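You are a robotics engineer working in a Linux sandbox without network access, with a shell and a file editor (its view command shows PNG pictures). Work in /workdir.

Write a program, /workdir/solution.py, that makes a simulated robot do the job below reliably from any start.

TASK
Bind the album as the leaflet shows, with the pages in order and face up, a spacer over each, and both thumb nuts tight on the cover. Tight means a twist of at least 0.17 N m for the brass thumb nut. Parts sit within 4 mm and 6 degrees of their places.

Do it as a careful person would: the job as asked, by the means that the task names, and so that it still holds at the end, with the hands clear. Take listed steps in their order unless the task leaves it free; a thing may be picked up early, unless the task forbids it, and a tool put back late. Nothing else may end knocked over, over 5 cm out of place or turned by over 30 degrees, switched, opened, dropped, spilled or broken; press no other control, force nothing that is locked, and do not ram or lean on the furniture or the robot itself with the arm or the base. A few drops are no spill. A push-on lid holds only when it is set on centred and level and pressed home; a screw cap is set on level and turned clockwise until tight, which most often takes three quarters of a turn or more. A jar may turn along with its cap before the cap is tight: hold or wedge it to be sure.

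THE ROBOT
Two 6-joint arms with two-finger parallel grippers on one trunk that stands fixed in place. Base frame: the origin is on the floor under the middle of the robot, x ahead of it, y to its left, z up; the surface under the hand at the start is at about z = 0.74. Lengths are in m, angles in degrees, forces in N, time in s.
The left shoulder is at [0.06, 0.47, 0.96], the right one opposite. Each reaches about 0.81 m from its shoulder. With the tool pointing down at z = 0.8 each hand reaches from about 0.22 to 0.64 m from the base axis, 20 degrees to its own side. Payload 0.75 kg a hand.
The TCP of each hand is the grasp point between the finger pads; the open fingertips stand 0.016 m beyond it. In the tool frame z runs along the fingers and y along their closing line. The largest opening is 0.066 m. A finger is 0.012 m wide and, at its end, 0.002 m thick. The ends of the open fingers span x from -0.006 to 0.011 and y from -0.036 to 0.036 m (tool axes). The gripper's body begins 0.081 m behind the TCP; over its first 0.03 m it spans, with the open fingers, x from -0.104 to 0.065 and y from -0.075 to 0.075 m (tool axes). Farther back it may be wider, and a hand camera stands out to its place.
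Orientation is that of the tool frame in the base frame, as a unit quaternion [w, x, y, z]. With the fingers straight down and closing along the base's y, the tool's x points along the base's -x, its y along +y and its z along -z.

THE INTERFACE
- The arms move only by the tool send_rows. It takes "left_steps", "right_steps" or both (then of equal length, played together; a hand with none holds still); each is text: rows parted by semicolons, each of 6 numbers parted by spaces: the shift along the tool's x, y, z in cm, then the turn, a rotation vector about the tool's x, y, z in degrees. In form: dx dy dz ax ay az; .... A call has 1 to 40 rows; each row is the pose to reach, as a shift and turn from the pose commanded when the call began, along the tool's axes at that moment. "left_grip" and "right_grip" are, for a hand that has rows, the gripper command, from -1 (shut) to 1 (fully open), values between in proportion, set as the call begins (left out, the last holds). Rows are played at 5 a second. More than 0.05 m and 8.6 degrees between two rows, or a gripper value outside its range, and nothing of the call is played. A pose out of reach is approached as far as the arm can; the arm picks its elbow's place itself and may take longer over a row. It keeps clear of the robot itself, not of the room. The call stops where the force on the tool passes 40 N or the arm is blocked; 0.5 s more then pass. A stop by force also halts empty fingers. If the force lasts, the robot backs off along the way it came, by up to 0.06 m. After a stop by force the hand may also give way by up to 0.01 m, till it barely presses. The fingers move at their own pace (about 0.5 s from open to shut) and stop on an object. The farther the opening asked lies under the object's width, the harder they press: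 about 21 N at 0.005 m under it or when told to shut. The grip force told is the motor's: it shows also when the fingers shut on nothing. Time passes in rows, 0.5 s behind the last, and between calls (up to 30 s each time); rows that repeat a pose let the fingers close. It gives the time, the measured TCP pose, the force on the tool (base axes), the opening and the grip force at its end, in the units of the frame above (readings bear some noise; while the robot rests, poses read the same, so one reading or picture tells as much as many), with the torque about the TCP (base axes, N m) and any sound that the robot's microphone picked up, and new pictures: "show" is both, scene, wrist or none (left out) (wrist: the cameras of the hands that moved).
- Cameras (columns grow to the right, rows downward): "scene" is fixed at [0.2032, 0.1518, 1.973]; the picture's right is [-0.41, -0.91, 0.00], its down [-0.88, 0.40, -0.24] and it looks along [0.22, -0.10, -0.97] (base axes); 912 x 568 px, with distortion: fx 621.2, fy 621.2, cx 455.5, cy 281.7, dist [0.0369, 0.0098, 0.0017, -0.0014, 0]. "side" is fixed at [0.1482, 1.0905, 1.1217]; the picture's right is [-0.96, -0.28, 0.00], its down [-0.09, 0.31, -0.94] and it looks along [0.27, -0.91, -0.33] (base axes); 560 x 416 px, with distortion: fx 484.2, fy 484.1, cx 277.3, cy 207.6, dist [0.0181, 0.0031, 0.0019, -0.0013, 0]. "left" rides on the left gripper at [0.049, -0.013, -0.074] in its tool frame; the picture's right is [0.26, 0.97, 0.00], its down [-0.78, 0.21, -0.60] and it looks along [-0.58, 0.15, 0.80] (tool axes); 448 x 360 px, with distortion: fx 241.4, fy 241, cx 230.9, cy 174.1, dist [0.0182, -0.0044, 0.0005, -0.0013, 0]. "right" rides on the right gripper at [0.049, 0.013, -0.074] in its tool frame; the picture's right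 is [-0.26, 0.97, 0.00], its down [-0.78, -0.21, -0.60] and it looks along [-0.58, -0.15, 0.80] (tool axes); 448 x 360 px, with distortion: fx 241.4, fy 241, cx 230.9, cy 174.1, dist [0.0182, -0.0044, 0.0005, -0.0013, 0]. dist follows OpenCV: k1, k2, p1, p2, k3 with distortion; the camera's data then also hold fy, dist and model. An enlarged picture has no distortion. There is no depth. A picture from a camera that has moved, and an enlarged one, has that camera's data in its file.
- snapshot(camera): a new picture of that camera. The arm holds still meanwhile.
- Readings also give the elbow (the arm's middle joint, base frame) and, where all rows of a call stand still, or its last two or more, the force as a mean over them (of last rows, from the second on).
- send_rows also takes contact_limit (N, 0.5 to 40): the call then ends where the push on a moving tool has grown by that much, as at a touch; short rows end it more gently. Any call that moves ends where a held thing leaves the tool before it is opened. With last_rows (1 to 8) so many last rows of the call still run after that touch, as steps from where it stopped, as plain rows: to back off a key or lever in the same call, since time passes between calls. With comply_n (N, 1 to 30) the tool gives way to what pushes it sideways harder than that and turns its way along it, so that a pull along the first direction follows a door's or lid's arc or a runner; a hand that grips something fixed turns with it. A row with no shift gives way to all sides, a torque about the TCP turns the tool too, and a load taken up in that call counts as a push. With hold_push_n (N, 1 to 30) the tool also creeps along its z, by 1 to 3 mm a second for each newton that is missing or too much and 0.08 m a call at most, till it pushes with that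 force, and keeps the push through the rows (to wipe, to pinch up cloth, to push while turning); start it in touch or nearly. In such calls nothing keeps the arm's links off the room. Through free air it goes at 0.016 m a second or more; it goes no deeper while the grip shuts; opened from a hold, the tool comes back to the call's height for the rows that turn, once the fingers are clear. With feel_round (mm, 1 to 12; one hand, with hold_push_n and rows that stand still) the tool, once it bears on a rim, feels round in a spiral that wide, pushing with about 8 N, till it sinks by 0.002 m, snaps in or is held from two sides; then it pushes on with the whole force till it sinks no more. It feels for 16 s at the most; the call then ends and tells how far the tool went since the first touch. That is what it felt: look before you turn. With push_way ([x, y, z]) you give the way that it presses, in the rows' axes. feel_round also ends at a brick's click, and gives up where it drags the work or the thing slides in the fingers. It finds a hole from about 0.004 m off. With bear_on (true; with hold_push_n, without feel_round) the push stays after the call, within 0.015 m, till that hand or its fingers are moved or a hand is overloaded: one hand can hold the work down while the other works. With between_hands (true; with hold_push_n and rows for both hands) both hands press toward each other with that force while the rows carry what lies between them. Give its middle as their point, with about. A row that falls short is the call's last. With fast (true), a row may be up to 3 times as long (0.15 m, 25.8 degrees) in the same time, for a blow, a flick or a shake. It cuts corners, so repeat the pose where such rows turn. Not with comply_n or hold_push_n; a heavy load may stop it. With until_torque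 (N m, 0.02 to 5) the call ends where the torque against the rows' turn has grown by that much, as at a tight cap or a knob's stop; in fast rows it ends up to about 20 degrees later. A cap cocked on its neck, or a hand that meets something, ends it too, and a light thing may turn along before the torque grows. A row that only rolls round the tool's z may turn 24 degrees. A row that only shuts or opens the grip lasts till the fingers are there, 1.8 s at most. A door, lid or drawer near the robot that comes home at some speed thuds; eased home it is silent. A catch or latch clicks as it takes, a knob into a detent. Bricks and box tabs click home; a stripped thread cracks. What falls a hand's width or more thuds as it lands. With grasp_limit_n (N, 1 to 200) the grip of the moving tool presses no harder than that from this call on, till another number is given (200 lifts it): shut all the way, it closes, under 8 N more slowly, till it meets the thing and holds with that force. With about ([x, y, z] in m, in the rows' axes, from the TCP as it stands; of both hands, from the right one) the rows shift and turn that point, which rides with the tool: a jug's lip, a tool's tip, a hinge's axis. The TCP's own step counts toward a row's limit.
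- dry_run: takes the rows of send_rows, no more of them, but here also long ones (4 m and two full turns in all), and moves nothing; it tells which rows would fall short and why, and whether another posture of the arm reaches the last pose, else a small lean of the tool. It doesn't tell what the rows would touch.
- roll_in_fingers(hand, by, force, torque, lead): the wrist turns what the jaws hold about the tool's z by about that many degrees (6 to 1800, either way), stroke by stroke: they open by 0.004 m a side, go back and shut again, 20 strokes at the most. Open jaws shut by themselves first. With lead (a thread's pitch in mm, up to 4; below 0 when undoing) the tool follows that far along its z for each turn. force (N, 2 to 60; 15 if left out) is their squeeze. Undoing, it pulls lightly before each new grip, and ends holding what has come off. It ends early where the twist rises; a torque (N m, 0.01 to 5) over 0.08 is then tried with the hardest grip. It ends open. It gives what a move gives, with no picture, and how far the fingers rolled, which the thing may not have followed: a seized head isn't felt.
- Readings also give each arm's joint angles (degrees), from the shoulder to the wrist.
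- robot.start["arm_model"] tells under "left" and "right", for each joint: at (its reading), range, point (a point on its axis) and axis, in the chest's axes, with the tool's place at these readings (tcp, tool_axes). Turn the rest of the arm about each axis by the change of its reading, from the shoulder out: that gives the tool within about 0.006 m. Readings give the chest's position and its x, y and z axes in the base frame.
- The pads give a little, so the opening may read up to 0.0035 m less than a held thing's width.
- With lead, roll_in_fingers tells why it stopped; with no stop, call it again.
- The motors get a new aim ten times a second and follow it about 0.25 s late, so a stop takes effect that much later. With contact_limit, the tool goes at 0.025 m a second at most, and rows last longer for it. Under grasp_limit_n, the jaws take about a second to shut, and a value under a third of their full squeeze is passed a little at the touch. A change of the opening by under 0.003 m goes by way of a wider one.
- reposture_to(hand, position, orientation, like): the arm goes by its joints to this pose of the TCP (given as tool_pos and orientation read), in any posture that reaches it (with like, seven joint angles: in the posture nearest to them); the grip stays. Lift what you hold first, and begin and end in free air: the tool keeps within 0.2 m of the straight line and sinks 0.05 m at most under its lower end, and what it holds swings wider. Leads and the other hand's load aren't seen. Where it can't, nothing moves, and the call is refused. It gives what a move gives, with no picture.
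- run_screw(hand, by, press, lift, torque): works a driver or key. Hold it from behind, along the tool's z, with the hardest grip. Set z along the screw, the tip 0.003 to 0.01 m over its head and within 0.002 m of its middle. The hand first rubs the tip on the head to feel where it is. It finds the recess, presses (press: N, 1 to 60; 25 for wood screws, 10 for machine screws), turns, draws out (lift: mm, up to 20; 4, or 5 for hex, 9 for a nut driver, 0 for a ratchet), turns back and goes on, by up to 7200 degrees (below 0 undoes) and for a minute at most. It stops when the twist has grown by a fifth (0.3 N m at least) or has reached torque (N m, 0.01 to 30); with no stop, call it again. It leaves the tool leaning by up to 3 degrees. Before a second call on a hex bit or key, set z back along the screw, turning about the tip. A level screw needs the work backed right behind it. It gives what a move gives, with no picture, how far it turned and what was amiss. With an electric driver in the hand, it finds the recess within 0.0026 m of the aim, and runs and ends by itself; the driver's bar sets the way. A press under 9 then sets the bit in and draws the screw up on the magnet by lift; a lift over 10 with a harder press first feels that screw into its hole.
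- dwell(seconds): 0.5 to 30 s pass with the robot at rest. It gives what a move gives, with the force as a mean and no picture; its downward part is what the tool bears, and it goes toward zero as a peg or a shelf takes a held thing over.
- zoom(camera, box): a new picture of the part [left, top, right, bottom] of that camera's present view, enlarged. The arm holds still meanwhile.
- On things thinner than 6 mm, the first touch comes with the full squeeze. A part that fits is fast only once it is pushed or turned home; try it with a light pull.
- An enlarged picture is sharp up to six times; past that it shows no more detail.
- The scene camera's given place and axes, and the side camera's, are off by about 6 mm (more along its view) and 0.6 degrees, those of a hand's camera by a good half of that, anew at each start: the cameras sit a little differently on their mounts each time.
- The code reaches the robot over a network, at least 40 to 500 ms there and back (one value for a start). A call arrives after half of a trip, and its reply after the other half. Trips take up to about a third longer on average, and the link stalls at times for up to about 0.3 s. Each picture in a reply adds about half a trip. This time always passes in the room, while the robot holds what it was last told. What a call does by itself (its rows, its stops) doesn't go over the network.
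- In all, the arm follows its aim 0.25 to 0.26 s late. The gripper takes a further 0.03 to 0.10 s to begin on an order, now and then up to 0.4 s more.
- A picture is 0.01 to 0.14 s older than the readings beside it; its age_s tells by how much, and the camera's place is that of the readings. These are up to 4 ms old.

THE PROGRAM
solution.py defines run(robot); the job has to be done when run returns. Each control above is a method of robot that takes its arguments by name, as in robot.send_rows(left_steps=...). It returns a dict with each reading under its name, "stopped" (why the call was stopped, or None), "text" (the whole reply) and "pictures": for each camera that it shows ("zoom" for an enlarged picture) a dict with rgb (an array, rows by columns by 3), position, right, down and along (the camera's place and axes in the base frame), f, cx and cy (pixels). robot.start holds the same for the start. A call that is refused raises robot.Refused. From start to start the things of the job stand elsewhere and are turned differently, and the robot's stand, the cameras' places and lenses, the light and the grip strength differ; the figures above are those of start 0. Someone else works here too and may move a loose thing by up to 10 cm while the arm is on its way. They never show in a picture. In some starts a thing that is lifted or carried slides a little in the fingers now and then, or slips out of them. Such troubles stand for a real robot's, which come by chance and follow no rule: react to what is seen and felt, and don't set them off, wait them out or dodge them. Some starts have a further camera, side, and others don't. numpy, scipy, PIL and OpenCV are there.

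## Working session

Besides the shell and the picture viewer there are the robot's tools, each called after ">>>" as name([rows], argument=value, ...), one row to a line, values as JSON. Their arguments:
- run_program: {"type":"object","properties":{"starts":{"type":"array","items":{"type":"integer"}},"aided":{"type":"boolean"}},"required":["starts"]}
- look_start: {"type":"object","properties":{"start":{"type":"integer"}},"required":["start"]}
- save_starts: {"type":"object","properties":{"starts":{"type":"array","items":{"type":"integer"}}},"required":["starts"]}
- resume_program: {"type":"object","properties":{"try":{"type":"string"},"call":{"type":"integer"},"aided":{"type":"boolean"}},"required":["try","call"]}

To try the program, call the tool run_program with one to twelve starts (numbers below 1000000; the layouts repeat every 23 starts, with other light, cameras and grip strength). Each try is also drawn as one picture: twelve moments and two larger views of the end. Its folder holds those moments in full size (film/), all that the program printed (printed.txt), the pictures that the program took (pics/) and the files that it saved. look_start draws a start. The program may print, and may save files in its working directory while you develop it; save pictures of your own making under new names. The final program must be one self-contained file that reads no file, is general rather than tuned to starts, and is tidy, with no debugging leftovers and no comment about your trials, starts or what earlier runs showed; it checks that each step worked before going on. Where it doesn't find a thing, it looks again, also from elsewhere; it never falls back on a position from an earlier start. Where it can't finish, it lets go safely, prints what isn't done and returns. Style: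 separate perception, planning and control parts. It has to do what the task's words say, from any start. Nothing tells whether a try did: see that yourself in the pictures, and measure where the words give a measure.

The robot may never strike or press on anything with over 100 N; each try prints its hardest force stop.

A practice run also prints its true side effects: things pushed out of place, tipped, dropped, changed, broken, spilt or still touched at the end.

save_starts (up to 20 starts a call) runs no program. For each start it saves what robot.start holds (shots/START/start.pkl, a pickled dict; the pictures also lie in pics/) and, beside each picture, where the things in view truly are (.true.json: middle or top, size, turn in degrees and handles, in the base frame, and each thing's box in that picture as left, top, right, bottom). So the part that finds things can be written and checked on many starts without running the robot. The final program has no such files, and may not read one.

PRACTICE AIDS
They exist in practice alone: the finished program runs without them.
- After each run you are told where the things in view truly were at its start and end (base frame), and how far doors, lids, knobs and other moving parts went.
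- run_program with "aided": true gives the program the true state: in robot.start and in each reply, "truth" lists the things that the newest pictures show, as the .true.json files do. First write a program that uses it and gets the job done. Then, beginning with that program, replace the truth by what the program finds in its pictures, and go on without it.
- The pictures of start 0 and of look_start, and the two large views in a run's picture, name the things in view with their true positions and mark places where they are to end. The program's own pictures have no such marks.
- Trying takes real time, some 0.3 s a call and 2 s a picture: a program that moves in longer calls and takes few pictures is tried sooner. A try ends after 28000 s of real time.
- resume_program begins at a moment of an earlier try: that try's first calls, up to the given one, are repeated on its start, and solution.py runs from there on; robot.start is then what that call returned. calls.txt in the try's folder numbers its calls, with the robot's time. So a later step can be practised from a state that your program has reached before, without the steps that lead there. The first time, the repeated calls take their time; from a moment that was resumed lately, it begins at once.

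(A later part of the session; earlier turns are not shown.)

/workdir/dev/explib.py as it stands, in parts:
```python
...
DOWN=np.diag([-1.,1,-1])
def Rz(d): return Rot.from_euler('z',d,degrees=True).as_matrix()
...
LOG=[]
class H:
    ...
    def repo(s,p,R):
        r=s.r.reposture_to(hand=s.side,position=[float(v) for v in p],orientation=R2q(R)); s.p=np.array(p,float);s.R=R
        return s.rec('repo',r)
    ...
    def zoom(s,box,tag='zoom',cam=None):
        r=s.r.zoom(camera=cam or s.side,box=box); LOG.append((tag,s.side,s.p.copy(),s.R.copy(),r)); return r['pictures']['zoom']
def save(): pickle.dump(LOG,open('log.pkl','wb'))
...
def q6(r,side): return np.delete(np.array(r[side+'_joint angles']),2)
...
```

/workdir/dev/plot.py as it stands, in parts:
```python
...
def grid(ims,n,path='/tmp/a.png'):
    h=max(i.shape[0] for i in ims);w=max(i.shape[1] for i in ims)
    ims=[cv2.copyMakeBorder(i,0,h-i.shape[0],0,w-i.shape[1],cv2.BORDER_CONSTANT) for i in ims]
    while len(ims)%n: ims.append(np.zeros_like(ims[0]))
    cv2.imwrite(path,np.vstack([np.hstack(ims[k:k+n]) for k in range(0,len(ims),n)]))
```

View /tmp/a.png

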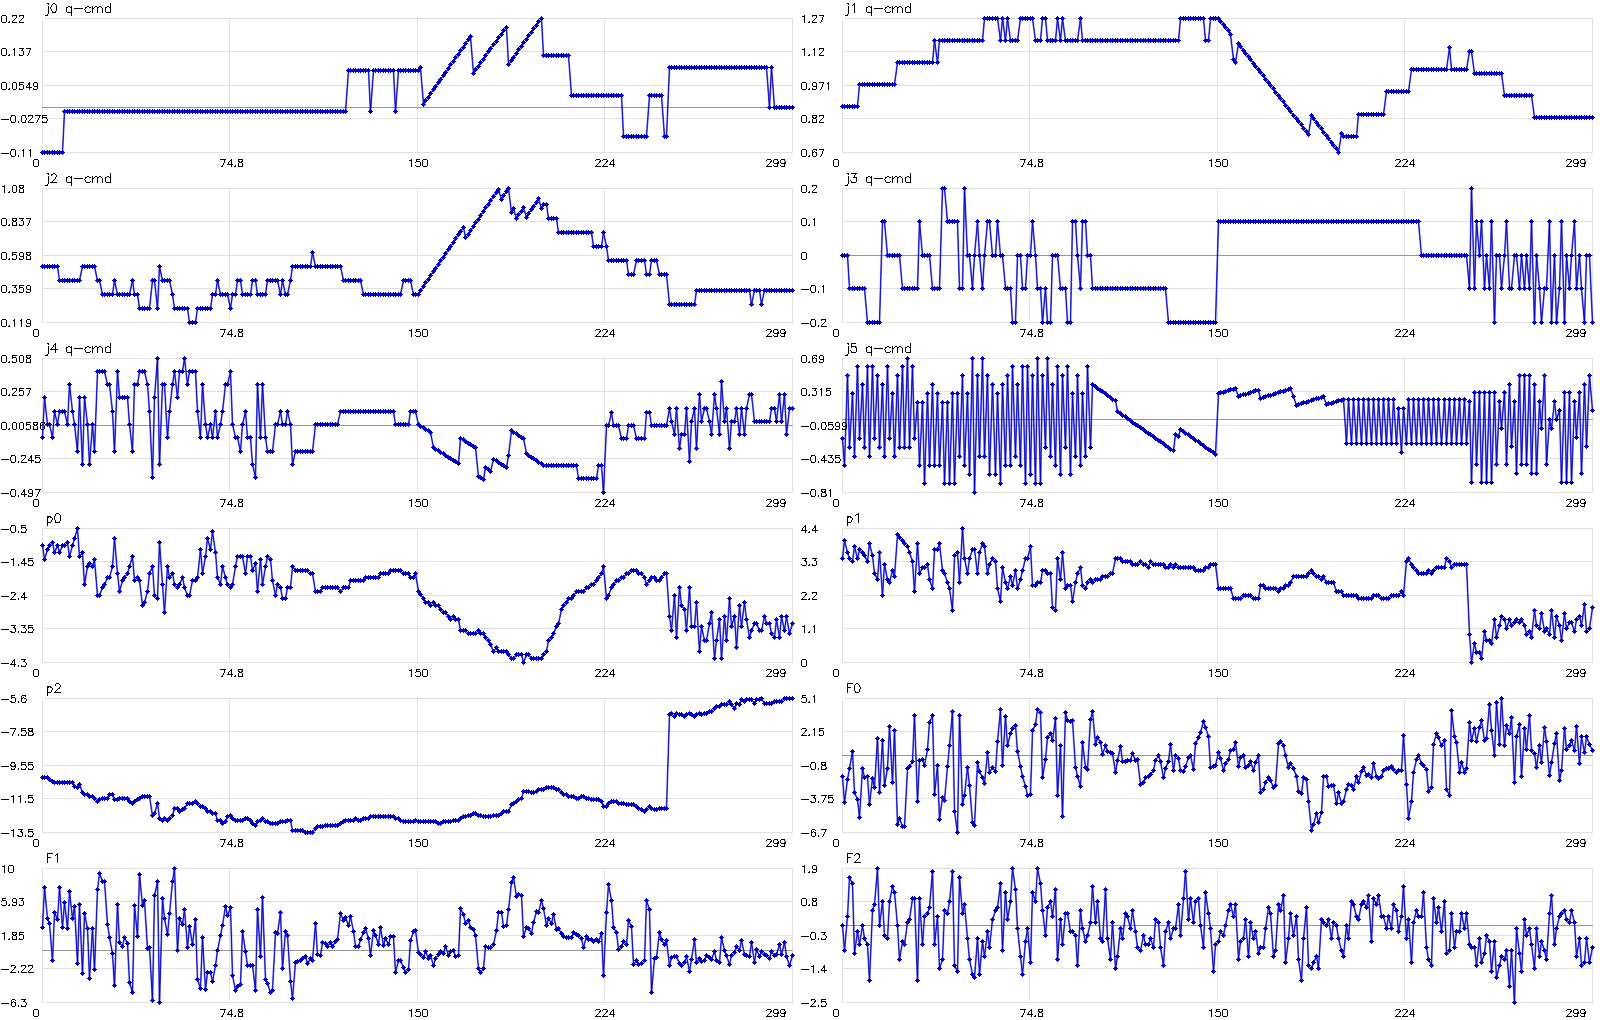

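```bash
cd /workdir; cat > dev/e7.py <<'E'
def project(p,X):
    d=np.asarray(X)-p['position']; z=d@p['along']
    return np.array([p['cx']+p['f']*(d@p['right'])/z,p['cy']+p['f']*(d@p['down'])/z])
def run(robot):
    A=H(robot,'left');B=H(robot,'right')
    B.repo([0.10,-0.80,1.0],Rz(-90)@DOWN)
    A.repo([0.10,0.80,1.0],Rz(90)@DOWN)
    r=robot.snapshot(camera='scene'); LOG.append(('scene','left',0,0,r)); sc=r['pictures']['scene']
    for th in r['truth']:
        c=project(sc,th['centre'])
        r=robot.zoom(camera='scene',box=[int(c[0]-76),int(c[1]-47),int(c[0]+76),int(c[1]+48)]);LOG.append(('zoom',th,0,0,r))
    save()
E
cat dev/explib.py dev/e7.py > solution.py
```

```text
(no output)
```

>>> run_program(starts=[3], aided=true)

```text
start 3: the program ran to its end; ended at 9 s after 17 calls; force stops 0; side effects: none; picture: runs/010_start3/film.png
truly, at the start (base frame, m): album back middle [0.543, 0.022, 0.777], turned 162.0 degrees; orange album page middle [0.314, 0.224, 0.745], turned -72.0 degrees; album spacer middle [0.538, -0.128, 0.744], turned -87.0 degrees; green album page middle [0.318, -0.197, 0.745], turned -86.0 degrees; album spacer middle [0.522, -0.187, 0.744], turned -82.0 degrees; purple album page middle [0.615, 0.448, 0.745], turned -45.0 degrees; album spacer middle [0.289, 0.006, 0.744], turned 92.0 degrees; yellow album page middle [0.339, 0.435, 0.745], turned -4.0 degrees; album spacer middle [0.532, -0.34, 0.744], turned -84.0 degrees; pink album page middle [0.525, 0.208, 0.745], turned -157.0 degrees; album spacer middle [0.477, -0.421, 0.744], turned -140.0 degrees; album cover middle [0.33, -0.463, 0.747], turned 92.0 degrees; brass thumb nut middle [0.234, 0.057, 0.746], turned -7.0 degrees; brass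 thumb nut middle [0.353, 0.058, 0.746], turned 71.0 degrees
truly, at the end (base frame, m): album back middle [0.543, 0.022, 0.777], turned 162.0 degrees; orange album page middle [0.314, 0.224, 0.745], turned -72.0 degrees; album spacer middle [0.538, -0.128, 0.744], turned -87.0 degrees; green album page middle [0.318, -0.197, 0.745], turned -86.0 degrees; album spacer middle [0.522, -0.187, 0.744], turned -82.0 degrees; purple album page middle [0.615, 0.448, 0.745], turned -45.0 degrees; album spacer middle [0.289, 0.006, 0.744], turned 92.0 degrees; yellow album page middle [0.339, 0.435, 0.745], turned -4.0 degrees; album spacer middle [0.532, -0.34, 0.744], turned -84.0 degrees; pink album page middle [0.525, 0.208, 0.745], turned -157.0 degrees; album spacer middle [0.477, -0.421, 0.744], turned -140.0 degrees; album cover middle [0.33, -0.463, 0.747], turned 92.0 degrees; brass thumb nut middle [0.234, 0.057, 0.746], turned -7.0 degrees; brass thumb nut middle [0.353, 0.058, 0.746], turned 71.0 degrees
```

```bash
cd /workdir; cat >> dev/explib.py <<'E'
def proj(p,X):
    d=np.asarray(X,float)-p['position']; z=d@p['along']; x=(d@p['right'])/z; y=(d@p['down'])/z
    if 'dist' in p:
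        k1,k2,p1,p2,_=p['dist']; r=x*x+y*y; g=1+k1*r+k2*r*r
        x,y=x*g+2*p1*x*y+p2*(r+2*x*x), y*g+p1*(r+2*y*y)+2*p2*x*y
    return np.stack([p['cx']+p['f']*x,p['cy']+p.get('fy',p['f'])*y],-1)
def rectify(p,c,yaw,z,hw,hh,res):
    u,v=np.meshgrid(np.arange(-hw,hw,res),-np.arange(-hh,hh,res))
    X=np.stack([u,v,0*u],-1)@Rz(yaw).T+[c[0],c[1],z]
    m=proj(p,X).astype(np.float32)
    return cv2.remap(p['rgb'],m[...,0],m[...,1],cv2.INTER_CUBIC)
E
cat > /tmp/t.py <<'E'
import sys; sys.path.insert(0,'/workdir/dev')
from explib import *; from plot import *
import glob
log=pickle.load(open(sorted(glob.glob('/workdir/runs/*/log.pkl'))[-1],'rb'))
ims=[];n=0
for tag,th,_,_,r in log:
    if tag=='zoom':
        if 'spacer' in th['name']:
            n+=1
            if n>1: continue
        if 'nut' in th['name'] and len(ims)>=8 or 'leaf' in th['name']: continue
        z={'page':.742,'back':.744,'cover':.744,'spacer':.749,'nut':.752}[th['name'].split()[-1]]
        ims.append(rectify(r['pictures']['zoom'],th['centre'],th['yaw'],z,0.1,0.07,0.0004)[...,::-1])
grid(ims,3)
E
python3 /tmp/t.py
```

```text
(no output)
```

View /tmp/a.png

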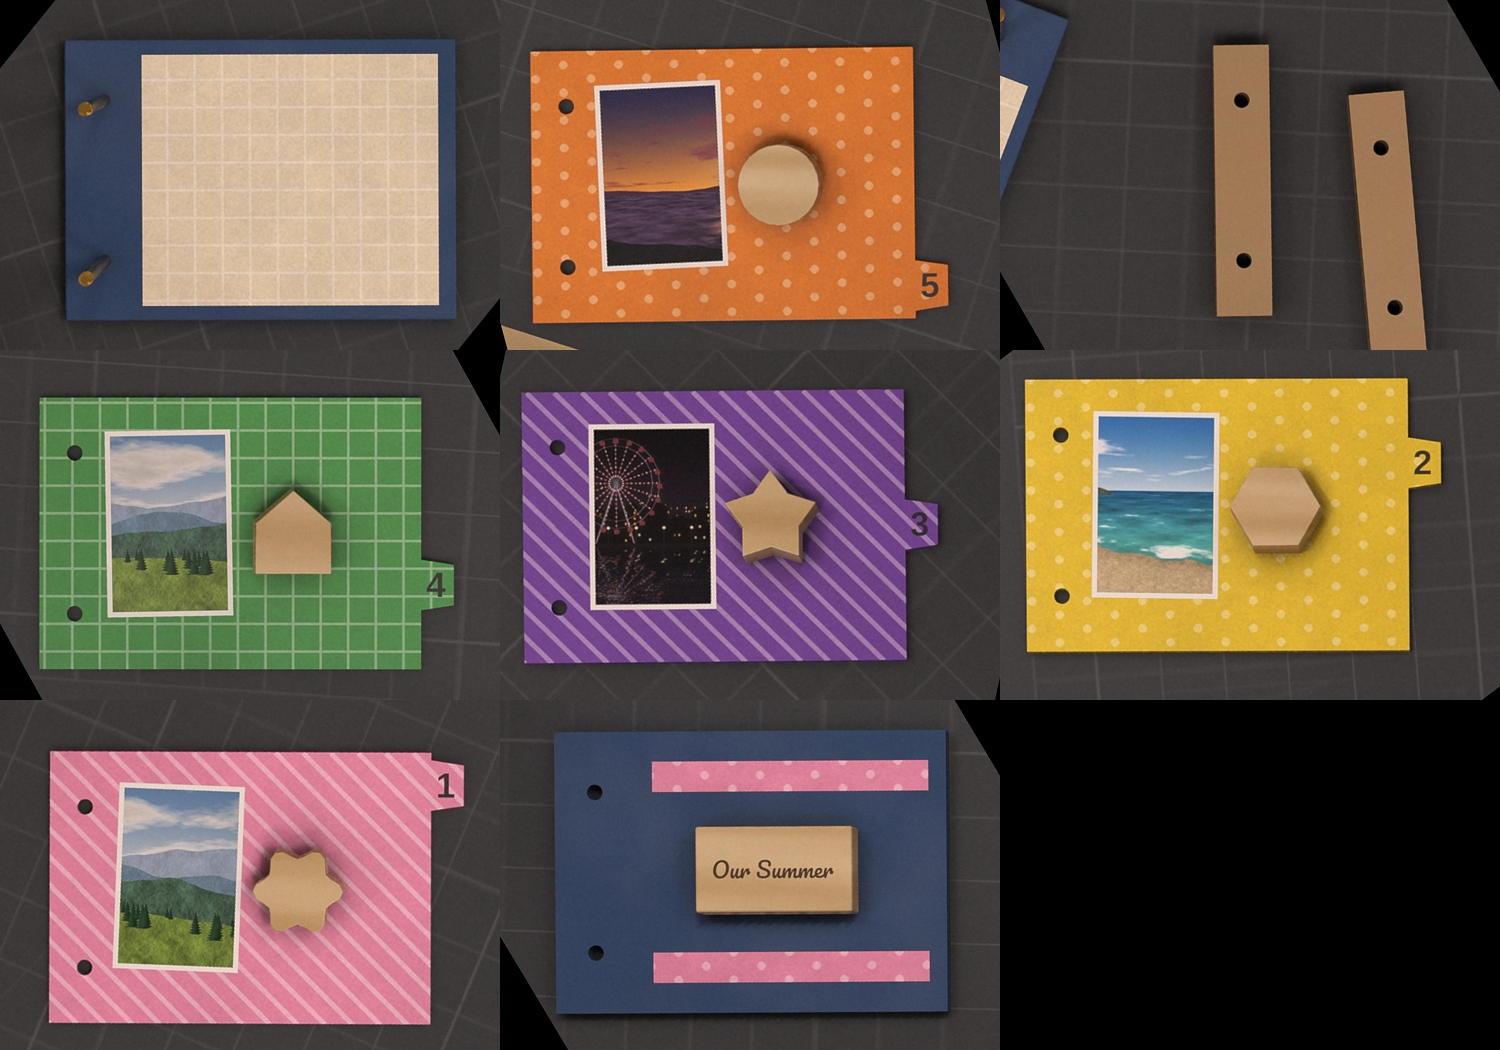

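```bash
cd /workdir; cat > dev/gridlib.py <<'E'
from explib import *
from scipy.optimize import least_squares
def ridges(p,sig=1.0,thr=0.012):
    rgb=p['rgb'].astype(np.float32); g=rgb.mean(2)
    s=cv2.GaussianBlur(np.log(g+8),(0,0),sig)
    gx=cv2.Sobel(s,-1,1,0,ksize=3)/8;gy=cv2.Sobel(s,-1,0,1,ksize=3)/8
    xx=cv2.Sobel(s,-1,2,0,ksize=3)/4;yy=cv2.Sobel(s,-1,0,2,ksize=3)/4;xy=cv2.Sobel(s,-1,1,1,ksize=3)/4
    d=np.sqrt((xx-yy)**2+4*xy**2); lam=(xx+yy-d)/2
    a=cv2.GaussianBlur(-(xx-yy)*np.minimum(-lam,0.05).clip(0),(0,0),2.5);b=cv2.GaussianBlur(-2*xy*np.minimum(-lam,0.05).clip(0),(0,0),2.5)
    th=0.5*np.arctan2(b,a); nx,ny=np.cos(th),np.sin(th)
    lam=xx*nx*nx+2*xy*nx*ny+yy*ny*ny
    t=-(gx*nx+gy*ny)/np.minimum(lam,-1e-6)
    bl=cv2.GaussianBlur(rgb,(0,0),1.2); sat=(bl.max(2)-bl.min(2))/(bl.max(2)+8)
    rng=cv2.dilate(s,np.ones((7,7)))-cv2.erode(s,np.ones((7,7)))
    ok=(lam<-thr)&(abs(t)<0.5)&(sat<0.3)&(rng<0.42)&(g<150)
    ok[:4]=ok[-4:]=False;ok[:,:4]=ok[:,-4:]=False
    v,u=np.nonzero(ok)
    return np.c_[u+t[v,u]*nx[v,u],v+t[v,u]*ny[v,u]],np.c_[nx[v,u],ny[v,u]],-lam[v,u]
def rays(p,uv):
    K=np.array([[p['f'],0,p['cx']],[0,p.get('fy',p['f']),p['cy']],[0,0,1]])
    xy=cv2.undistortPoints(np.asarray(uv,float).reshape(-1,1,2),K,np.array(p.get('dist',np.zeros(5)),float)).reshape(-1,2)
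    return np.c_[xy,np.ones(len(xy))]
def camR(p):
    R=np.c_[p['right'],p['down'],p['along']];u,_,v=np.linalg.svd(R);return u@v
def gridpose(p,yaw=None,S=0.025,dbg=False):
    uv,n,w=ridges(p,thr=0.006); d=rays(p,uv); tn=np.c_[-n[:,1],n[:,0],0*w]
    N=np.cross(d,tn);N/=np.linalg.norm(N,axis=1)[:,None]
    R=camR(p);c=np.array(p['position'],float)
    D=d@R.T; keep=D[:,2]<-0.35*np.linalg.norm(D,axis=1); d,N,w,uv=d[keep],N[keep],np.minimum(w[keep],0.02),uv[keep]
    if yaw is None:
        Nw=N@R.T; a=np.arctan2(Nw[:,1],Nw[:,0]); yaw=np.degrees(np.angle((w*np.exp(4j*a)).sum())/4)
    G=Rz(yaw); R=G.T@R; c=G.T@c
    for sc in (0.15,0.1,0.06,0.04,0.04):
      for it in range(3):
        Nw=N@R.T; k=(abs(Nw[:,0])>abs(Nw[:,1])).astype(int); e=np.eye(3)[k]; r=(Nw*e).sum(1); J=np.cross(Nw,e); W=w/(1+(r/sc)**2)**2
        R=Rot.from_rotvec(-np.linalg.solve(J.T@(J*W[:,None]),J.T@(W*r))).as_matrix()@R
    good=abs(r)<0.12; d,k,w,uv=d[good],1-k[good],w[good],uv[good]
    D=d@R.T; u=-D[np.arange(len(k)),k]/D[:,2]; near=w/(1+(np.hypot(D[:,0],D[:,1])/D[:,2])**4)
    hs=(c[2]-0.74)+np.arange(-0.02,0.02,0.0005)
    Z=np.array([[(near*np.exp(2j*np.pi*h*u/S))[k==a].sum() for a in (0,1)] for h in hs]); i=abs(Z).sum(1).argmax()
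    ph=-np.angle(Z[i])/2/np.pi*S; c2=np.r_[ph+np.round((c[:2]-ph)/S)*S,hs[i]]
    for sc in (3,2,1,0.6,0.5,0.5):
      for it in range(2):
        D=d@R.T; e=np.eye(3)[k]; X=(D*e).sum(1)*(-c2[2]/D[:,2])+c2[k]; L=np.round(X/S)*S
        m=e*c2[2]+np.outer(L-c2[k],[0,0,1]); nm=np.linalg.norm((m@R)[:,:2],axis=1)/p['f']
        r=(m*D).sum(1)/nm; J=np.c_[np.cross(D,m),-D[:,2:3]*e[:,:2],(D*e).sum(1)]/nm[:,None]; W=w/w.mean()/(1+(r/sc)**2)**2
        Hs=J.T@(J*W[:,None]); x=-np.linalg.solve(Hs,J.T@(W*r)); R=Rot.from_rotvec(x[:3]).as_matrix()@R; c2=c2+x[3:]
    info=dict(n=len(r),inl=int((abs(r)<0.8).sum()),rms=r[abs(r)<0.8].std(),sd=np.sqrt(np.diag(np.linalg.inv(Hs)))*0.4,yaw=yaw,uv=uv,r=r)
    return G@R,G@c2+[0,0,0.74],info
E
cat > /tmp/t.py <<'E'
import sys; sys.path.insert(0,'/workdir/dev')
from gridlib import *; from plot import *
np.set_printoptions(precision=2,suppress=True,linewidth=200)
log=pickle.load(open('/workdir/runs/010_start3/log.pkl','rb'))
for tag,th,_,_,r in log[1:4]:
    R,c,i=gridpose(r['pictures']['zoom']); print(i['n'],i['inl'],i['rms'],i['yaw'],(c-r['pictures']['zoom']['position'])*1000)
ims=[]
for st in (5,10):
  log=pickle.load(open(f'/workdir/runs/005_start{st}/log.pkl','rb'));yaw=None
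  for tag,side,pp,RR,r in log:
    if side in r.get('pictures',{}):
        p=r['pictures'][side]; R,c,i=gridpose(p,yaw); yaw=i['yaw']
        print(side,i['n'],i['inl'],round(i['rms'],2),round(yaw,1),'dR',Rot.from_matrix(R@camR(p).T).as_rotvec(degrees=True),'dc',(c-p['position'])*1000,'sd',i['sd']*[57,57,57,1e3,1e3,1e3],q6(r,side))
        im=p['rgb'][...,::-1].copy()
        for (u,v),e in zip(i['uv'],i['r']): im[int(v+.5),int(u+.5)]=(0,255,0) if abs(e)<.8 else (0,0,255)
        ims.append(im)
grid(ims[::6],3)
E
python3 /tmp/t.py
```

```text
Traceback (most recent call last):
  File "/tmp/t.py", line 6, in <module>
    R,c,i=gridpose(r['pictures']['zoom']); print(i['n'],i['inl'],i['rms'],i['yaw'],(c-r['pictures']['zoom']['position'])*1000)
                   ~~~~~~~~~~~~~^^^^^^^^
KeyError: 'zoom'
```

View /tmp/a.png

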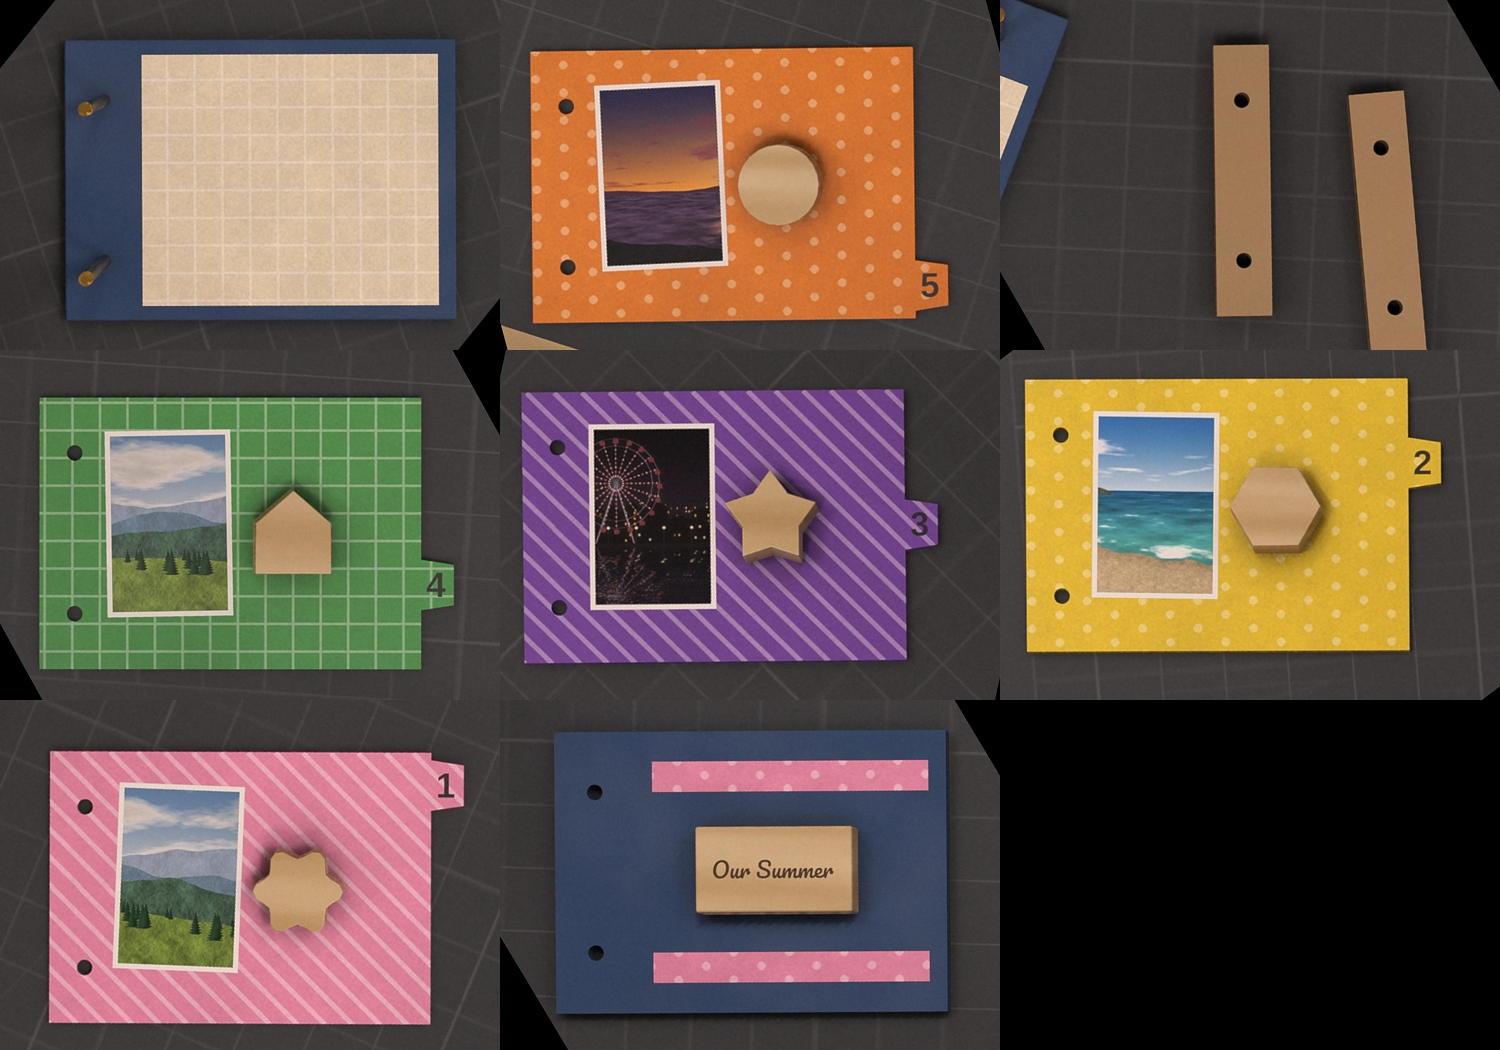

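```bash
cd /workdir; cat > /tmp/t0.py <<'E'
import sys; sys.path.insert(0,'/workdir/dev')
from gridlib import *; from plot import *
np.set_printoptions(precision=2,suppress=True,linewidth=200)
for st in range(0,23,2):
    p=pickle.load(open(f'/workdir/shots/{st}/start.pkl','rb'))['pictures']['scene']
    im=rectify(p,[0.5,0],0,0.74,0.4,0.7,0.001).mean(2).astype(np.float32)
    h=im-cv2.medianBlur(im.astype(np.uint8),9); m=cv2.erode(((abs(h)<12)&(im<100)).astype(np.uint8),np.ones((7,7))); h=h*m
    F=abs(np.fft.fftshift(np.fft.fft2(h,(4096,4096)))); fy,fx=np.mgrid[-2048:2048,-2048:2048]/4096; rr=np.hypot(fx,fy); F[(rr<1/32)|(rr>1/18)]=0
    out=[]
    for sel in (abs(fx)>abs(fy),abs(fx)<abs(fy)):
        i=np.unravel_index((F*sel).argmax(),F.shape); out+=[1/rr[i],np.degrees(np.arctan2(fy[i],fx[i]))]
    print(st,np.array(out))
p=[r for t,_,_,_,r in pickle.load(open('/workdir/runs/010_start3/log.pkl','rb')) if t=='scene'][0]['pictures']['scene']
im=rectify(p,[0.5,0],-90,0.74,0.75,0.35,0.001)
cv2.imwrite('/tmp/b.png',np.clip((im[...,::-1].astype(float)-35)*4,0,255))
E
python3 /tmp/t0.py; sed -i 's/log\[1:4\]/[]/' /tmp/t.py; python3 /tmp/t.py
```

```text
0 [ 25.6   -0.72  25.44 -90.71]
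2 [ 25.13 180.    25.13 -90.  ]
4 [ 25.44  -0.36  25.44 -90.36]
6 [ 25.44 180.    25.28 -90.  ]
8 [  25.44 -178.93   25.28  -89.29]
10 [  25.28 -179.29   25.28  -89.29]
12 [ 25.28  -0.35  25.44 -90.36]
14 [  25.92 -179.64   25.76  -89.64]
16 [  25.6  -179.64   25.6   -89.64]
18 [ 25.13 180.    25.13 -90.35]
20 [ 25.6   -0.72  25.6  -90.36]
22 [ 25.44  -0.36  25.28 -90.35]
left 4557 584 0.44 -8.3 dR [-2.09 -3.89 -0.94] dc [ -1.83   5.58 -21.57] sd [0.02 0.02 0.02 0.06 0.09 0.07] [57.7 46.1 62.8  1.8 78.5 57.9]
left 4516 764 0.42 -8.3 dR [-2.09 -1.34 -0.42] dc [  3.11   3.57 -17.06] sd [0.03 0.02 0.01 0.06 0.12 0.09] [57.4 46.2 62.   1.2 77.9 57.7]
left 4619 445 0.44 -8.3 dR [-0.56 -4.52 -0.96] dc [-15.1   -6.21 -12.09] sd [0.02 0.02 0.02 0.06 0.09 0.09] [56.8 45.3 61.  -0.1 76.9 57. ]
left 4481 847 0.42 -8.3 dR [-1.63 -3.21  0.56] dc [-14.78  -8.72  -4.38] sd [0.02 0.02 0.01 0.05 0.08 0.1 ] [56.1 44.1 59.4 -1.1 76.1 55.9]
left 4195 1164 0.38 -8.3 dR [-2.56 -1.42  0.19] dc [-10.14  -7.87  -1.75] sd [0.01 0.02 0.01 0.07 0.07 0.1 ] [55.3 42.9 58.3 -1.9 75.1 54.9]
left 4368 1165 0.42 -8.3 dR [-4.87 -2.71 -0.6 ] dc [12.72 -1.87 -6.74] sd [0.01 0.02 0.01 0.05 0.07 0.08] [55.3 42.7 59.1 -1.2 75.7 54.9]
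left 4608 598 0.43 -8.3 dR [-1.32 -1.69 -0.67] dc [-9.1  -9.24  1.23] sd [0.02 0.02 0.01 0.07 0.09 0.09] [55.8 43.4 60.4  0.1 76.7 55.8]
left 4746 575 0.45 -8.3 dR [-2.22 -3.66 -1.64] dc [-10.09  -1.55  -6.63] sd [0.02 0.02 0.01 0.06 0.09 0.11] [56.7 44.7 61.5  1.1 77.9 56.7]
left 4161 474 0.44 -8.3 dR [-1.1  -4.46 -0.45] dc [ -3.44  -0.78 -20.53] sd [0.02 0.02 0.02 0.06 0.09 0.09] [57.4 46.4 62.2  1.9 79.2 58. ]
right 4337 1704 0.4 -8.3 dR [-3.28 -2.43 -7.46] dc [ -5.13  12.58 -10.08] sd [0.01 0.02 0.01 0.04 0.06 0.1 ] [53.8 35.9 81.2  1.7 70.5 54.2]
right 4453 1591 0.41 -8.3 dR [-3.78 -2.56 -7.25] dc [-11.14 -12.62 -13.24] sd [0.01 0.01 0.01 0.04 0.06 0.08] [53.4 35.9 80.8  1.3 69.5 53.3]
right 4288 1196 0.38 -8.3 dR [-6.7  -2.26 -7.85] dc [11.97 -4.32 -9.96] sd [0.02 0.02 0.01 0.05 0.06 0.09] [52.6 35.1 79.3  0.2 68.8 52.5]
right 4298 1280 0.41 -8.3 dR [-7.04 -2.38 -8.41] dc [11.22 -2.24 -8.17] sd [0.02 0.02 0.01 0.05 0.07 0.08] [52.1 33.8 78.1 -0.9 67.6 51.9]
right 4111 1494 0.39 -8.3 dR [-5.98 -1.33 -8.37] dc [-11.7   -2.93  -6.28] sd [0.02 0.02 0.01 0.06 0.09 0.07] [51.3 32.6 76.9 -1.8 66.8 50.7]
right 4256 1406 0.4 -8.3 dR [-6.71 -2.4  -8.63] dc [10.97 -3.41 -6.43] sd [0.02 0.02 0.01 0.06 0.07 0.07] [51.4 32.4 77.3 -1.3 67.4 51.3]
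right 4492 1194 0.44 -8.3 dR [-7.11 -3.9  -8.65] dc [ 6.91 -1.04 -8.49] sd [0.02 0.02 0.01 0.05 0.08 0.08] [52.  33.4 78.8  0.  68.3 51.9]
right 4474 1238 0.4 -8.3 dR [-6.56 -2.42 -7.83] dc [-11.    -1.63  -9.7 ] sd [0.01 0.01 0.01 0.05 0.06 0.07] [52.8 34.5 80.3  0.9 69.  53.1]
right 4457 925 0.41 -8.3 dR [-3.94 -4.22 -7.34] dc [ -8.    12.73 -19.39] sd [0.02 0.02 0.01 0.05 0.08 0.07] [53.6 35.9 81.4  1.8 70.1 54.1]
left 5731 3208 0.37 6.0 dR [ 1.06 -4.43  1.04] dc [-9.26  2.17 -8.36] sd [0.01 0.01 0.   0.02 0.03 0.03] [57.4 46.  62.9  2.  78.6 58. ]
left 5485 3178 0.36 6.0 dR [ 1.16 -4.49  1.1 ] dc [-8.75  2.62 -8.29] sd [0.01 0.01 0.   0.02 0.04 0.03] [57.4 46.  61.9  1.3 78.3 57.5]
left 5356 3203 0.34 6.0 dR [ 1.47 -4.57  1.21] dc [-9.01  2.93 -8.39] sd [0.01 0.01 0.   0.02 0.03 0.03] [56.7 45.4 61.1  0.2 77.  56.6]
left 4688 2881 0.35 6.0 dR [ 1.62 -4.72  1.31] dc [-9.08  4.33 -8.3 ] sd [0.01 0.01 0.01 0.03 0.04 0.04] [55.9 44.  59.8 -0.8 75.8 55.6]
left 4778 1709 0.41 6.0 dR [ 3.87 -5.85  1.94] dc [12.64 -1.14 -9.75] sd [0.01 0.02 0.01 0.05 0.07 0.07] [55.2 42.6 58.6 -1.7 75.  54.6]
left 4849 1657 0.43 6.0 dR [ 3.97 -5.57  1.82] dc [-11.47  -4.6   -9.52] sd [0.02 0.01 0.01 0.04 0.07 0.07] [55.2 42.6 59.  -0.9 75.8 54.8]
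left 4889 2694 0.36 6.0 dR [ 1.87 -4.85  1.38] dc [-9.1   2.5  -9.11] sd [0.01 0.01 0.01 0.03 0.06 0.05] [56.  43.9 59.8  0.  77.  56.2]
left 5423 2758 0.37 6.0 dR [ 1.73 -4.74  1.26] dc [-9.31  1.47 -9.07] sd [0.02 0.01 0.01 0.03 0.06 0.05] [56.7 44.8 61.5  1.1 77.8 57.2]
left 5619 3162 0.35 6.0 dR [ 1.06 -4.45  1.03] dc [-9.31  2.19 -8.38] sd [0.01 0.01 0.   0.02 0.03 0.03] [57.4 46.  62.7  2.2 78.9 58.1]
right 3967 3146 0.32 6.0 dR [1.39 4.5  2.33] dc [ -8.72 -19.24   8.12] sd [0.01 0.01 0.01 0.03 0.04 0.04] [53.6 35.6 81.4  2.  70.2 54. ]
right 4070 3202 0.31 6.0 dR [1.34 4.61 2.32] dc [ -9.45 -19.11   7.57] sd [0.01 0.01 0.01 0.03 0.04 0.04] [53.5 35.8 81.   1.2 69.5 53.4]
right 4362 3439 0.3 6.0 dR [1.44 4.54 2.48] dc [ 14.95 -15.46   6.88] sd [0.01 0.01 0.   0.03 0.04 0.03] [52.6 34.7 79.9  0.2 68.3 52.7]
right 4212 3353 0.3 6.0 dR [1.55 4.56 2.65] dc [ 14.49 -14.86   6.37] sd [0.01 0.01 0.   0.03 0.05 0.04] [51.9 33.6 78.4 -0.9 67.7 51.5]
right 4304 3493 0.31 6.0 dR [1.67 4.6  2.81] dc [ 13.88 -14.13   5.91] sd [0.01 0.01 0.   0.04 0.05 0.04] [51.2 32.4 77.3 -1.8 66.5 50.4]
right 4253 3516 0.3 6.0 dR [1.65 4.57 2.81] dc [ 13.97 -14.41   6.35] sd [0.01 0.01 0.   0.04 0.05 0.04] [51.3 32.4 77.6 -0.9 67.4 51. ]
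right 4202 3450 0.29 6.0 dR [1.5  4.52 2.66] dc [ 14.54 -15.45   6.48] sd [0.01 0.01 0.   0.03 0.05 0.04] [52.1 33.4 78.8  0.  68.2 52.2]
right 4397 3504 0.3 6.0 dR [1.39 4.46 2.47] dc [ 15.12 -15.98   6.85] sd [0.01 0.01 0.   0.03 0.04 0.03] [53.  34.6 80.1  0.9 69.1 53. ]
right 3897 3048 0.32 6.0 dR [1.36 4.57 2.3 ] dc [ -8.96 -19.63   8.1 ] sd [0.01 0.01 0.01 0.03 0.04 0.04] [53.7 35.8 81.4  2.  70.  53.9][ WARN:0@12.750] global loadsave.cpp:1063 imwrite_ Unsupported depth image for selected encoder is fallbacked to CV_8U.
```

View /tmp/b.png

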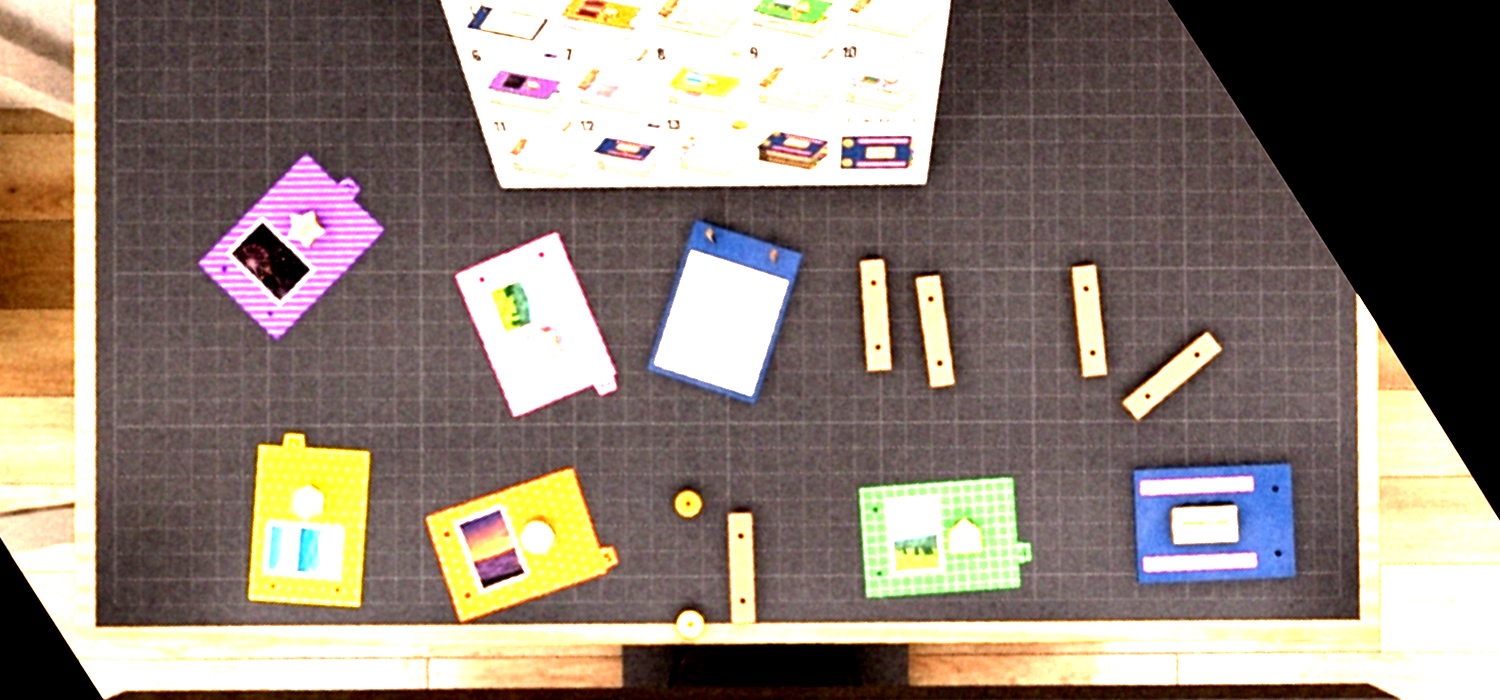

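```bash
cd /workdir; python3 - <<'E'
s=open('dev/gridlib.py').read()
a=s.index('def ridges');b=s.index('def rays')
s=s[:a]+'''def ridges(p,sig=1.0,thr=0.012):
    rgb=p['rgb'].astype(np.float32); g=rgb.mean(2); s=np.log(g+8)
    y,x=np.mgrid[-10:11,-10:11]; NO=16; B=[]
    for a in np.arange(NO)*np.pi/NO:
        n=x*np.cos(a)+y*np.sin(a);t=-x*np.sin(a)+y*np.cos(a); G=np.exp(-n*n/2/1.1**2-t*t/2/4.0**2)
        k=(1-n*n/1.1**2)*G; k-=G*k.sum()/G.sum(); B.append(cv2.filter2D(s,-1,(k/abs(k).sum()*2).astype(np.float32)))
    B=np.array(B); best=B.max(0); ib=B.argmax(0)
    sm=cv2.GaussianBlur(s,(0,0),1.0)
    bl=cv2.GaussianBlur(rgb,(0,0),1.5); sat=(bl.max(2)-bl.min(2))/(bl.max(2)+8)
    rng=cv2.dilate(sm,np.ones((9,9)))-cv2.erode(sm,np.ones((9,9)))
    ok=(sat<0.3)&(rng<0.42)&(g<170)
    ok[:5]=ok[-5:]=False;ok[:,:5]=ok[:,-5:]=False
    noise=1.48*np.median(abs(B[::4][:,ok])); ok&=best>max(3.2*noise,0.012)
    v,u=np.nonzero(ok); i=ib[v,u]; l,m,r=B[i-1,v,u],best[v,u],B[(i+1)%NO,v,u]
    a=(i+0.5*(l-r)/np.minimum(l-2*m+r,-1e-9))*np.pi/NO; nx,ny=np.cos(a),np.sin(a)
    from scipy.ndimage import map_coordinates as mc
    l=mc(best,[v-ny,u-nx],order=1);r=mc(best,[v+ny,u+nx],order=1); t=0.5*(l-r)/np.minimum(l-2*m+r,-1e-9)
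    k=(m>l)&(m>r)&(abs(mc(sm,[v-3*ny,u-3*nx],order=1)-mc(sm,[v+3*ny,u+3*nx],order=1))<1.2*m)
    return np.c_[u+t*nx,v+t*ny][k],np.c_[nx,ny][k],m[k]
'''+s[b:]
s=s.replace('S=0.025,','S=0.0254,').replace('yaw=None,S','yaw=0,S').replace('np.minimum(w[keep],0.02)','np.minimum(w[keep],0.08)')
open('dev/gridlib.py','w').write(s)
E
sed -i 's/yaw=None/yaw=0/; s/for st in (5,10)/for st in (0,5,10)/;s/,.sd.,i\[.sd.\]\*\[57,57,57,1e3,1e3,1e3\]//;s/ims\[::6\]/ims[::9]/' /tmp/t.py; time python3 /tmp/t.py
```

```text
left 4592 4304 0.27 0 dR [-0.73  1.47 -0.41] dc [-2.52  9.84  8.93] [57.4 46.2 62.7  1.9 79.  58.1]
left 4697 4456 0.27 0 dR [-0.63  1.53 -0.39] dc [-2.7   9.84  8.49] [57.4 46.2 62.2  1.2 77.8 57.4]
left 4730 4481 0.27 0 dR [-0.58  1.48 -0.42] dc [-2.86 10.13  8.03] [56.6 45.4 60.9  0.2 77.  56.5]
left 4865 4682 0.28 0 dR [-0.54  1.4  -0.46] dc [-3.12 10.67  7.59] [55.9 44.1 59.6 -0.8 76.1 55.6]
left 5326 5107 0.27 0 dR [-0.52  1.39 -0.52] dc [-3.35 11.47  6.96] [55.2 43.  58.3 -2.  75.1 54.6]
left 5314 5092 0.27 0 dR [-0.55  1.37 -0.5 ] dc [-3.08 10.87  6.99] [55.2 42.9 58.8 -1.2 75.9 54.9]
left 4851 4614 0.27 0 dR [-0.59  1.37 -0.45] dc [-3.03 10.59  7.99] [56.  43.3 60.7 -0.1 76.3 56.2]
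left 4750 4510 0.27 0 dR [-0.6   1.49 -0.42] dc [-2.92 10.12  8.3 ] [56.8 44.8 61.5  0.8 77.9 57.1]
left 4716 4417 0.28 0 dR [-0.65  1.54 -0.4 ] dc [-2.59  9.66  8.86] [57.6 46.1 62.6  1.7 78.8 58.1]
right 3806 3581 0.28 0 dR [1.66 1.71 1.41] dc [1.22 4.57 6.92] [53.7 35.9 81.2  1.8 70.5 54.1]
right 3920 3689 0.28 0 dR [1.62 1.72 1.5 ] dc [0.94 4.4  6.97] [53.3 36.  80.6  1.2 69.7 53.5]
right 4012 3777 0.3 0 dR [1.52 1.61 1.59] dc [0.71 4.11 6.89] [52.6 34.9 79.5  0.2 68.7 52.6]
right 4334 4151 0.29 0 dR [1.44 1.53 1.66] dc [0.84 3.81 6.99] [52.  33.6 78.4 -1.1 67.6 51.6]
right 4770 4597 0.3 0 dR [1.27 1.32 1.79] dc [0.35 3.38 5.92] [51.  32.4 77.  -1.8 66.6 50.7]
right 4572 4377 0.29 0 dR [1.38 1.35 1.74] dc [0.63 3.35 6.48] [51.6 32.3 77.7 -1.3 67.3 51.1]
right 4284 4050 0.28 0 dR [1.49 1.56 1.63] dc [0.94 3.93 7.22] [52.2 33.5 78.8 -0.2 68.5 52.3]
right 4123 3911 0.29 0 dR [1.6  1.58 1.52] dc [1.62 4.52 7.21] [53.1 34.6 80.2  0.7 69.3 53.2]
right 3799 3568 0.27 0 dR [1.66 1.7  1.43] dc [1.17 4.68 7.19] [53.7 35.7 81.7  2.  69.9 54.2]
left 2560 1875 0.28 0 dR [-3.75  0.91  8.82] dc [ 5.08 -1.82  1.71] [57.7 46.1 62.8  1.8 78.5 57.9]
left 2576 1938 0.27 0 dR [-3.81  1.09  8.73] dc [ 3.39 -2.29  1.7 ] [57.4 46.2 62.   1.2 77.9 57.7]
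left 2827 2220 0.29 0 dR [-4.11  1.41  8.59] dc [ 3.52 -1.59  1.54] [56.8 45.3 61.  -0.1 76.9 57. ]
left 3096 2622 0.28 0 dR [-4.44  1.69  8.45] dc [ 3.64 -1.49  2.46] [56.1 44.1 59.4 -1.1 76.1 55.9]
left 3183 2735 0.28 0 dR [-4.76  1.83  8.23] dc [ 3.94 -1.37  3.46] [55.3 42.9 58.3 -1.9 75.1 54.9]
left 3121 2773 0.28 0 dR [-4.78  1.64  8.31] dc [ 4.8  -1.8   3.78] [55.3 42.7 59.1 -1.2 75.7 54.9]
left 3135 2550 0.28 0 dR [-4.55  1.36  8.49] dc [ 4.62 -2.35  3.75] [55.8 43.4 60.4  0.1 76.7 55.8]
left 2897 2245 0.3 0 dR [-4.31  0.96  8.65] dc [ 4.47 -2.27  3.25] [56.7 44.7 61.5  1.1 77.9 56.7]
left 2757 2069 0.28 0 dR [-3.91  0.77  8.87] dc [ 4.77 -1.91  2.45] [57.4 46.4 62.2  1.9 79.2 58. ]
right 4533 3673 0.27 0 dR [-2.85 -1.75  0.51] dc [ 4.12  5.18 -0.53] [53.8 35.9 81.2  1.7 70.5 54.2]
right 4523 3734 0.28 0 dR [-3.17 -1.56  0.56] dc [ 2.57  5.4  -1.87] [53.4 35.9 80.8  1.3 69.5 53.3]
right 4834 4415 0.29 0 dR [-3.09 -1.42  0.41] dc [ 2.37  6.18 -1.55] [52.6 35.1 79.3  0.2 68.8 52.5]
right 4917 4643 0.27 0 dR [-3.05 -1.37  0.25] dc [ 2.81  5.9  -1.45] [52.1 33.8 78.1 -0.9 67.6 51.9]
right 4842 4591 0.27 0 dR [-2.99 -1.24  0.09] dc [ 2.75  6.29 -2.05] [51.3 32.6 76.9 -1.8 66.8 50.7]
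right 5048 4811 0.27 0 dR [-2.98 -1.41  0.08] dc [ 3.56  5.92 -1.12] [51.4 32.4 77.3 -1.3 67.4 51.3]
right 5064 4752 0.28 0 dR [-2.99 -1.43  0.25] dc [ 3.45  5.61 -1.1 ] [52.  33.4 78.8  0.  68.3 51.9]
right 4910 4301 0.27 0 dR [-2.99 -1.56  0.41] dc [ 4.    4.9  -0.63] [52.8 34.5 80.3  0.9 69.  53.1]
right 4515 3665 0.26 0 dR [-3.07 -1.58  0.49] dc [ 4.11  5.03 -0.73] [53.6 35.9 81.4  1.8 70.1 54.1]
left 4469 3908 0.31 0 dR [ 0.83 -4.49 -4.99] dc [-4.82 -2.23 -5.78] [57.4 46.  62.9  2.  78.6 58. ]
left 4397 3869 0.32 0 dR [ 0.93 -4.55 -4.92] dc [-4.51 -2.2  -5.62] [57.4 46.  61.9  1.3 78.3 57.5]
left 4336 3900 0.29 0 dR [ 1.2  -4.62 -4.81] dc [-4.49 -2.88 -5.51] [56.7 45.4 61.1  0.2 77.  56.6]
left 3782 3426 0.3 0 dR [ 1.37 -4.76 -4.69] dc [-4.31 -2.95 -5.19] [55.9 44.  59.8 -0.8 75.8 55.6]
left 3900 3645 0.3 0 dR [ 1.58 -4.87 -4.47] dc [-4.06 -3.52 -4.34] [55.2 42.6 58.6 -1.7 75.  54.6]
left 3844 3561 0.28 0 dR [ 1.46 -4.86 -4.46] dc [-4.07 -3.32 -4.71] [55.2 42.6 59.  -0.9 75.8 54.8]
left 3861 3552 0.29 0 dR [ 1.25 -4.76 -4.65] dc [-4.13 -3.05 -5.29] [56.  43.9 59.8  0.  77.  56.2]
left 4246 3779 0.3 0 dR [ 1.06 -4.59 -4.78] dc [-4.4  -2.75 -5.36] [56.7 44.8 61.5  1.1 77.8 57.2]
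left 4428 3899 0.32 0 dR [ 0.83 -4.49 -5.  ] dc [-4.87 -2.17 -5.77] [57.4 46.  62.7  2.2 78.9 58.1]
right 4338 4076 0.28 0 dR [ 1.62  4.44 -3.68] dc [ 9.98  0.8  11.14] [53.6 35.6 81.4  2.  70.2 54. ]
right 4459 4195 0.29 0 dR [ 1.57  4.52 -3.69] dc [ 9.26  0.56 10.43] [53.5 35.8 81.   1.2 69.5 53.4]
right 4900 4654 0.28 0 dR [ 1.68  4.44 -3.53] dc [9.08 0.35 9.86] [52.6 34.7 79.9  0.2 68.3 52.7]
right 4750 4507 0.26 0 dR [ 1.8   4.45 -3.35] dc [ 8.87 -0.27  9.59] [51.9 33.6 78.4 -0.9 67.7 51.5]
right 4975 4802 0.27 0 dR [ 1.93  4.48 -3.19] dc [ 8.5  -0.66  9.3 ] [51.2 32.4 77.3 -1.8 66.5 50.4]
right 5100 4927 0.26 0 dR [ 1.87  4.48 -3.19] dc [ 8.55 -0.45  9.88] [51.3 32.4 77.6 -0.9 67.4 51. ]
right 4973 4688 0.26 0 dR [ 1.75  4.39 -3.35] dc [ 8.87 -0.36  9.64] [52.1 33.4 78.8  0.  68.2 52.2]
right 5065 4783 0.28 0 dR [ 1.63  4.37 -3.54] dc [9.27 0.28 9.85] [53.  34.6 80.1  0.9 69.1 53. ]
right 4319 4047 0.29 0 dR [ 1.56  4.47 -3.71] dc [ 9.67  0.54 10.92] [53.7 35.8 81.4  2.  70.  53.9]
real	0m7.633s
user	0m7.645s
sys	0m0.176s
```

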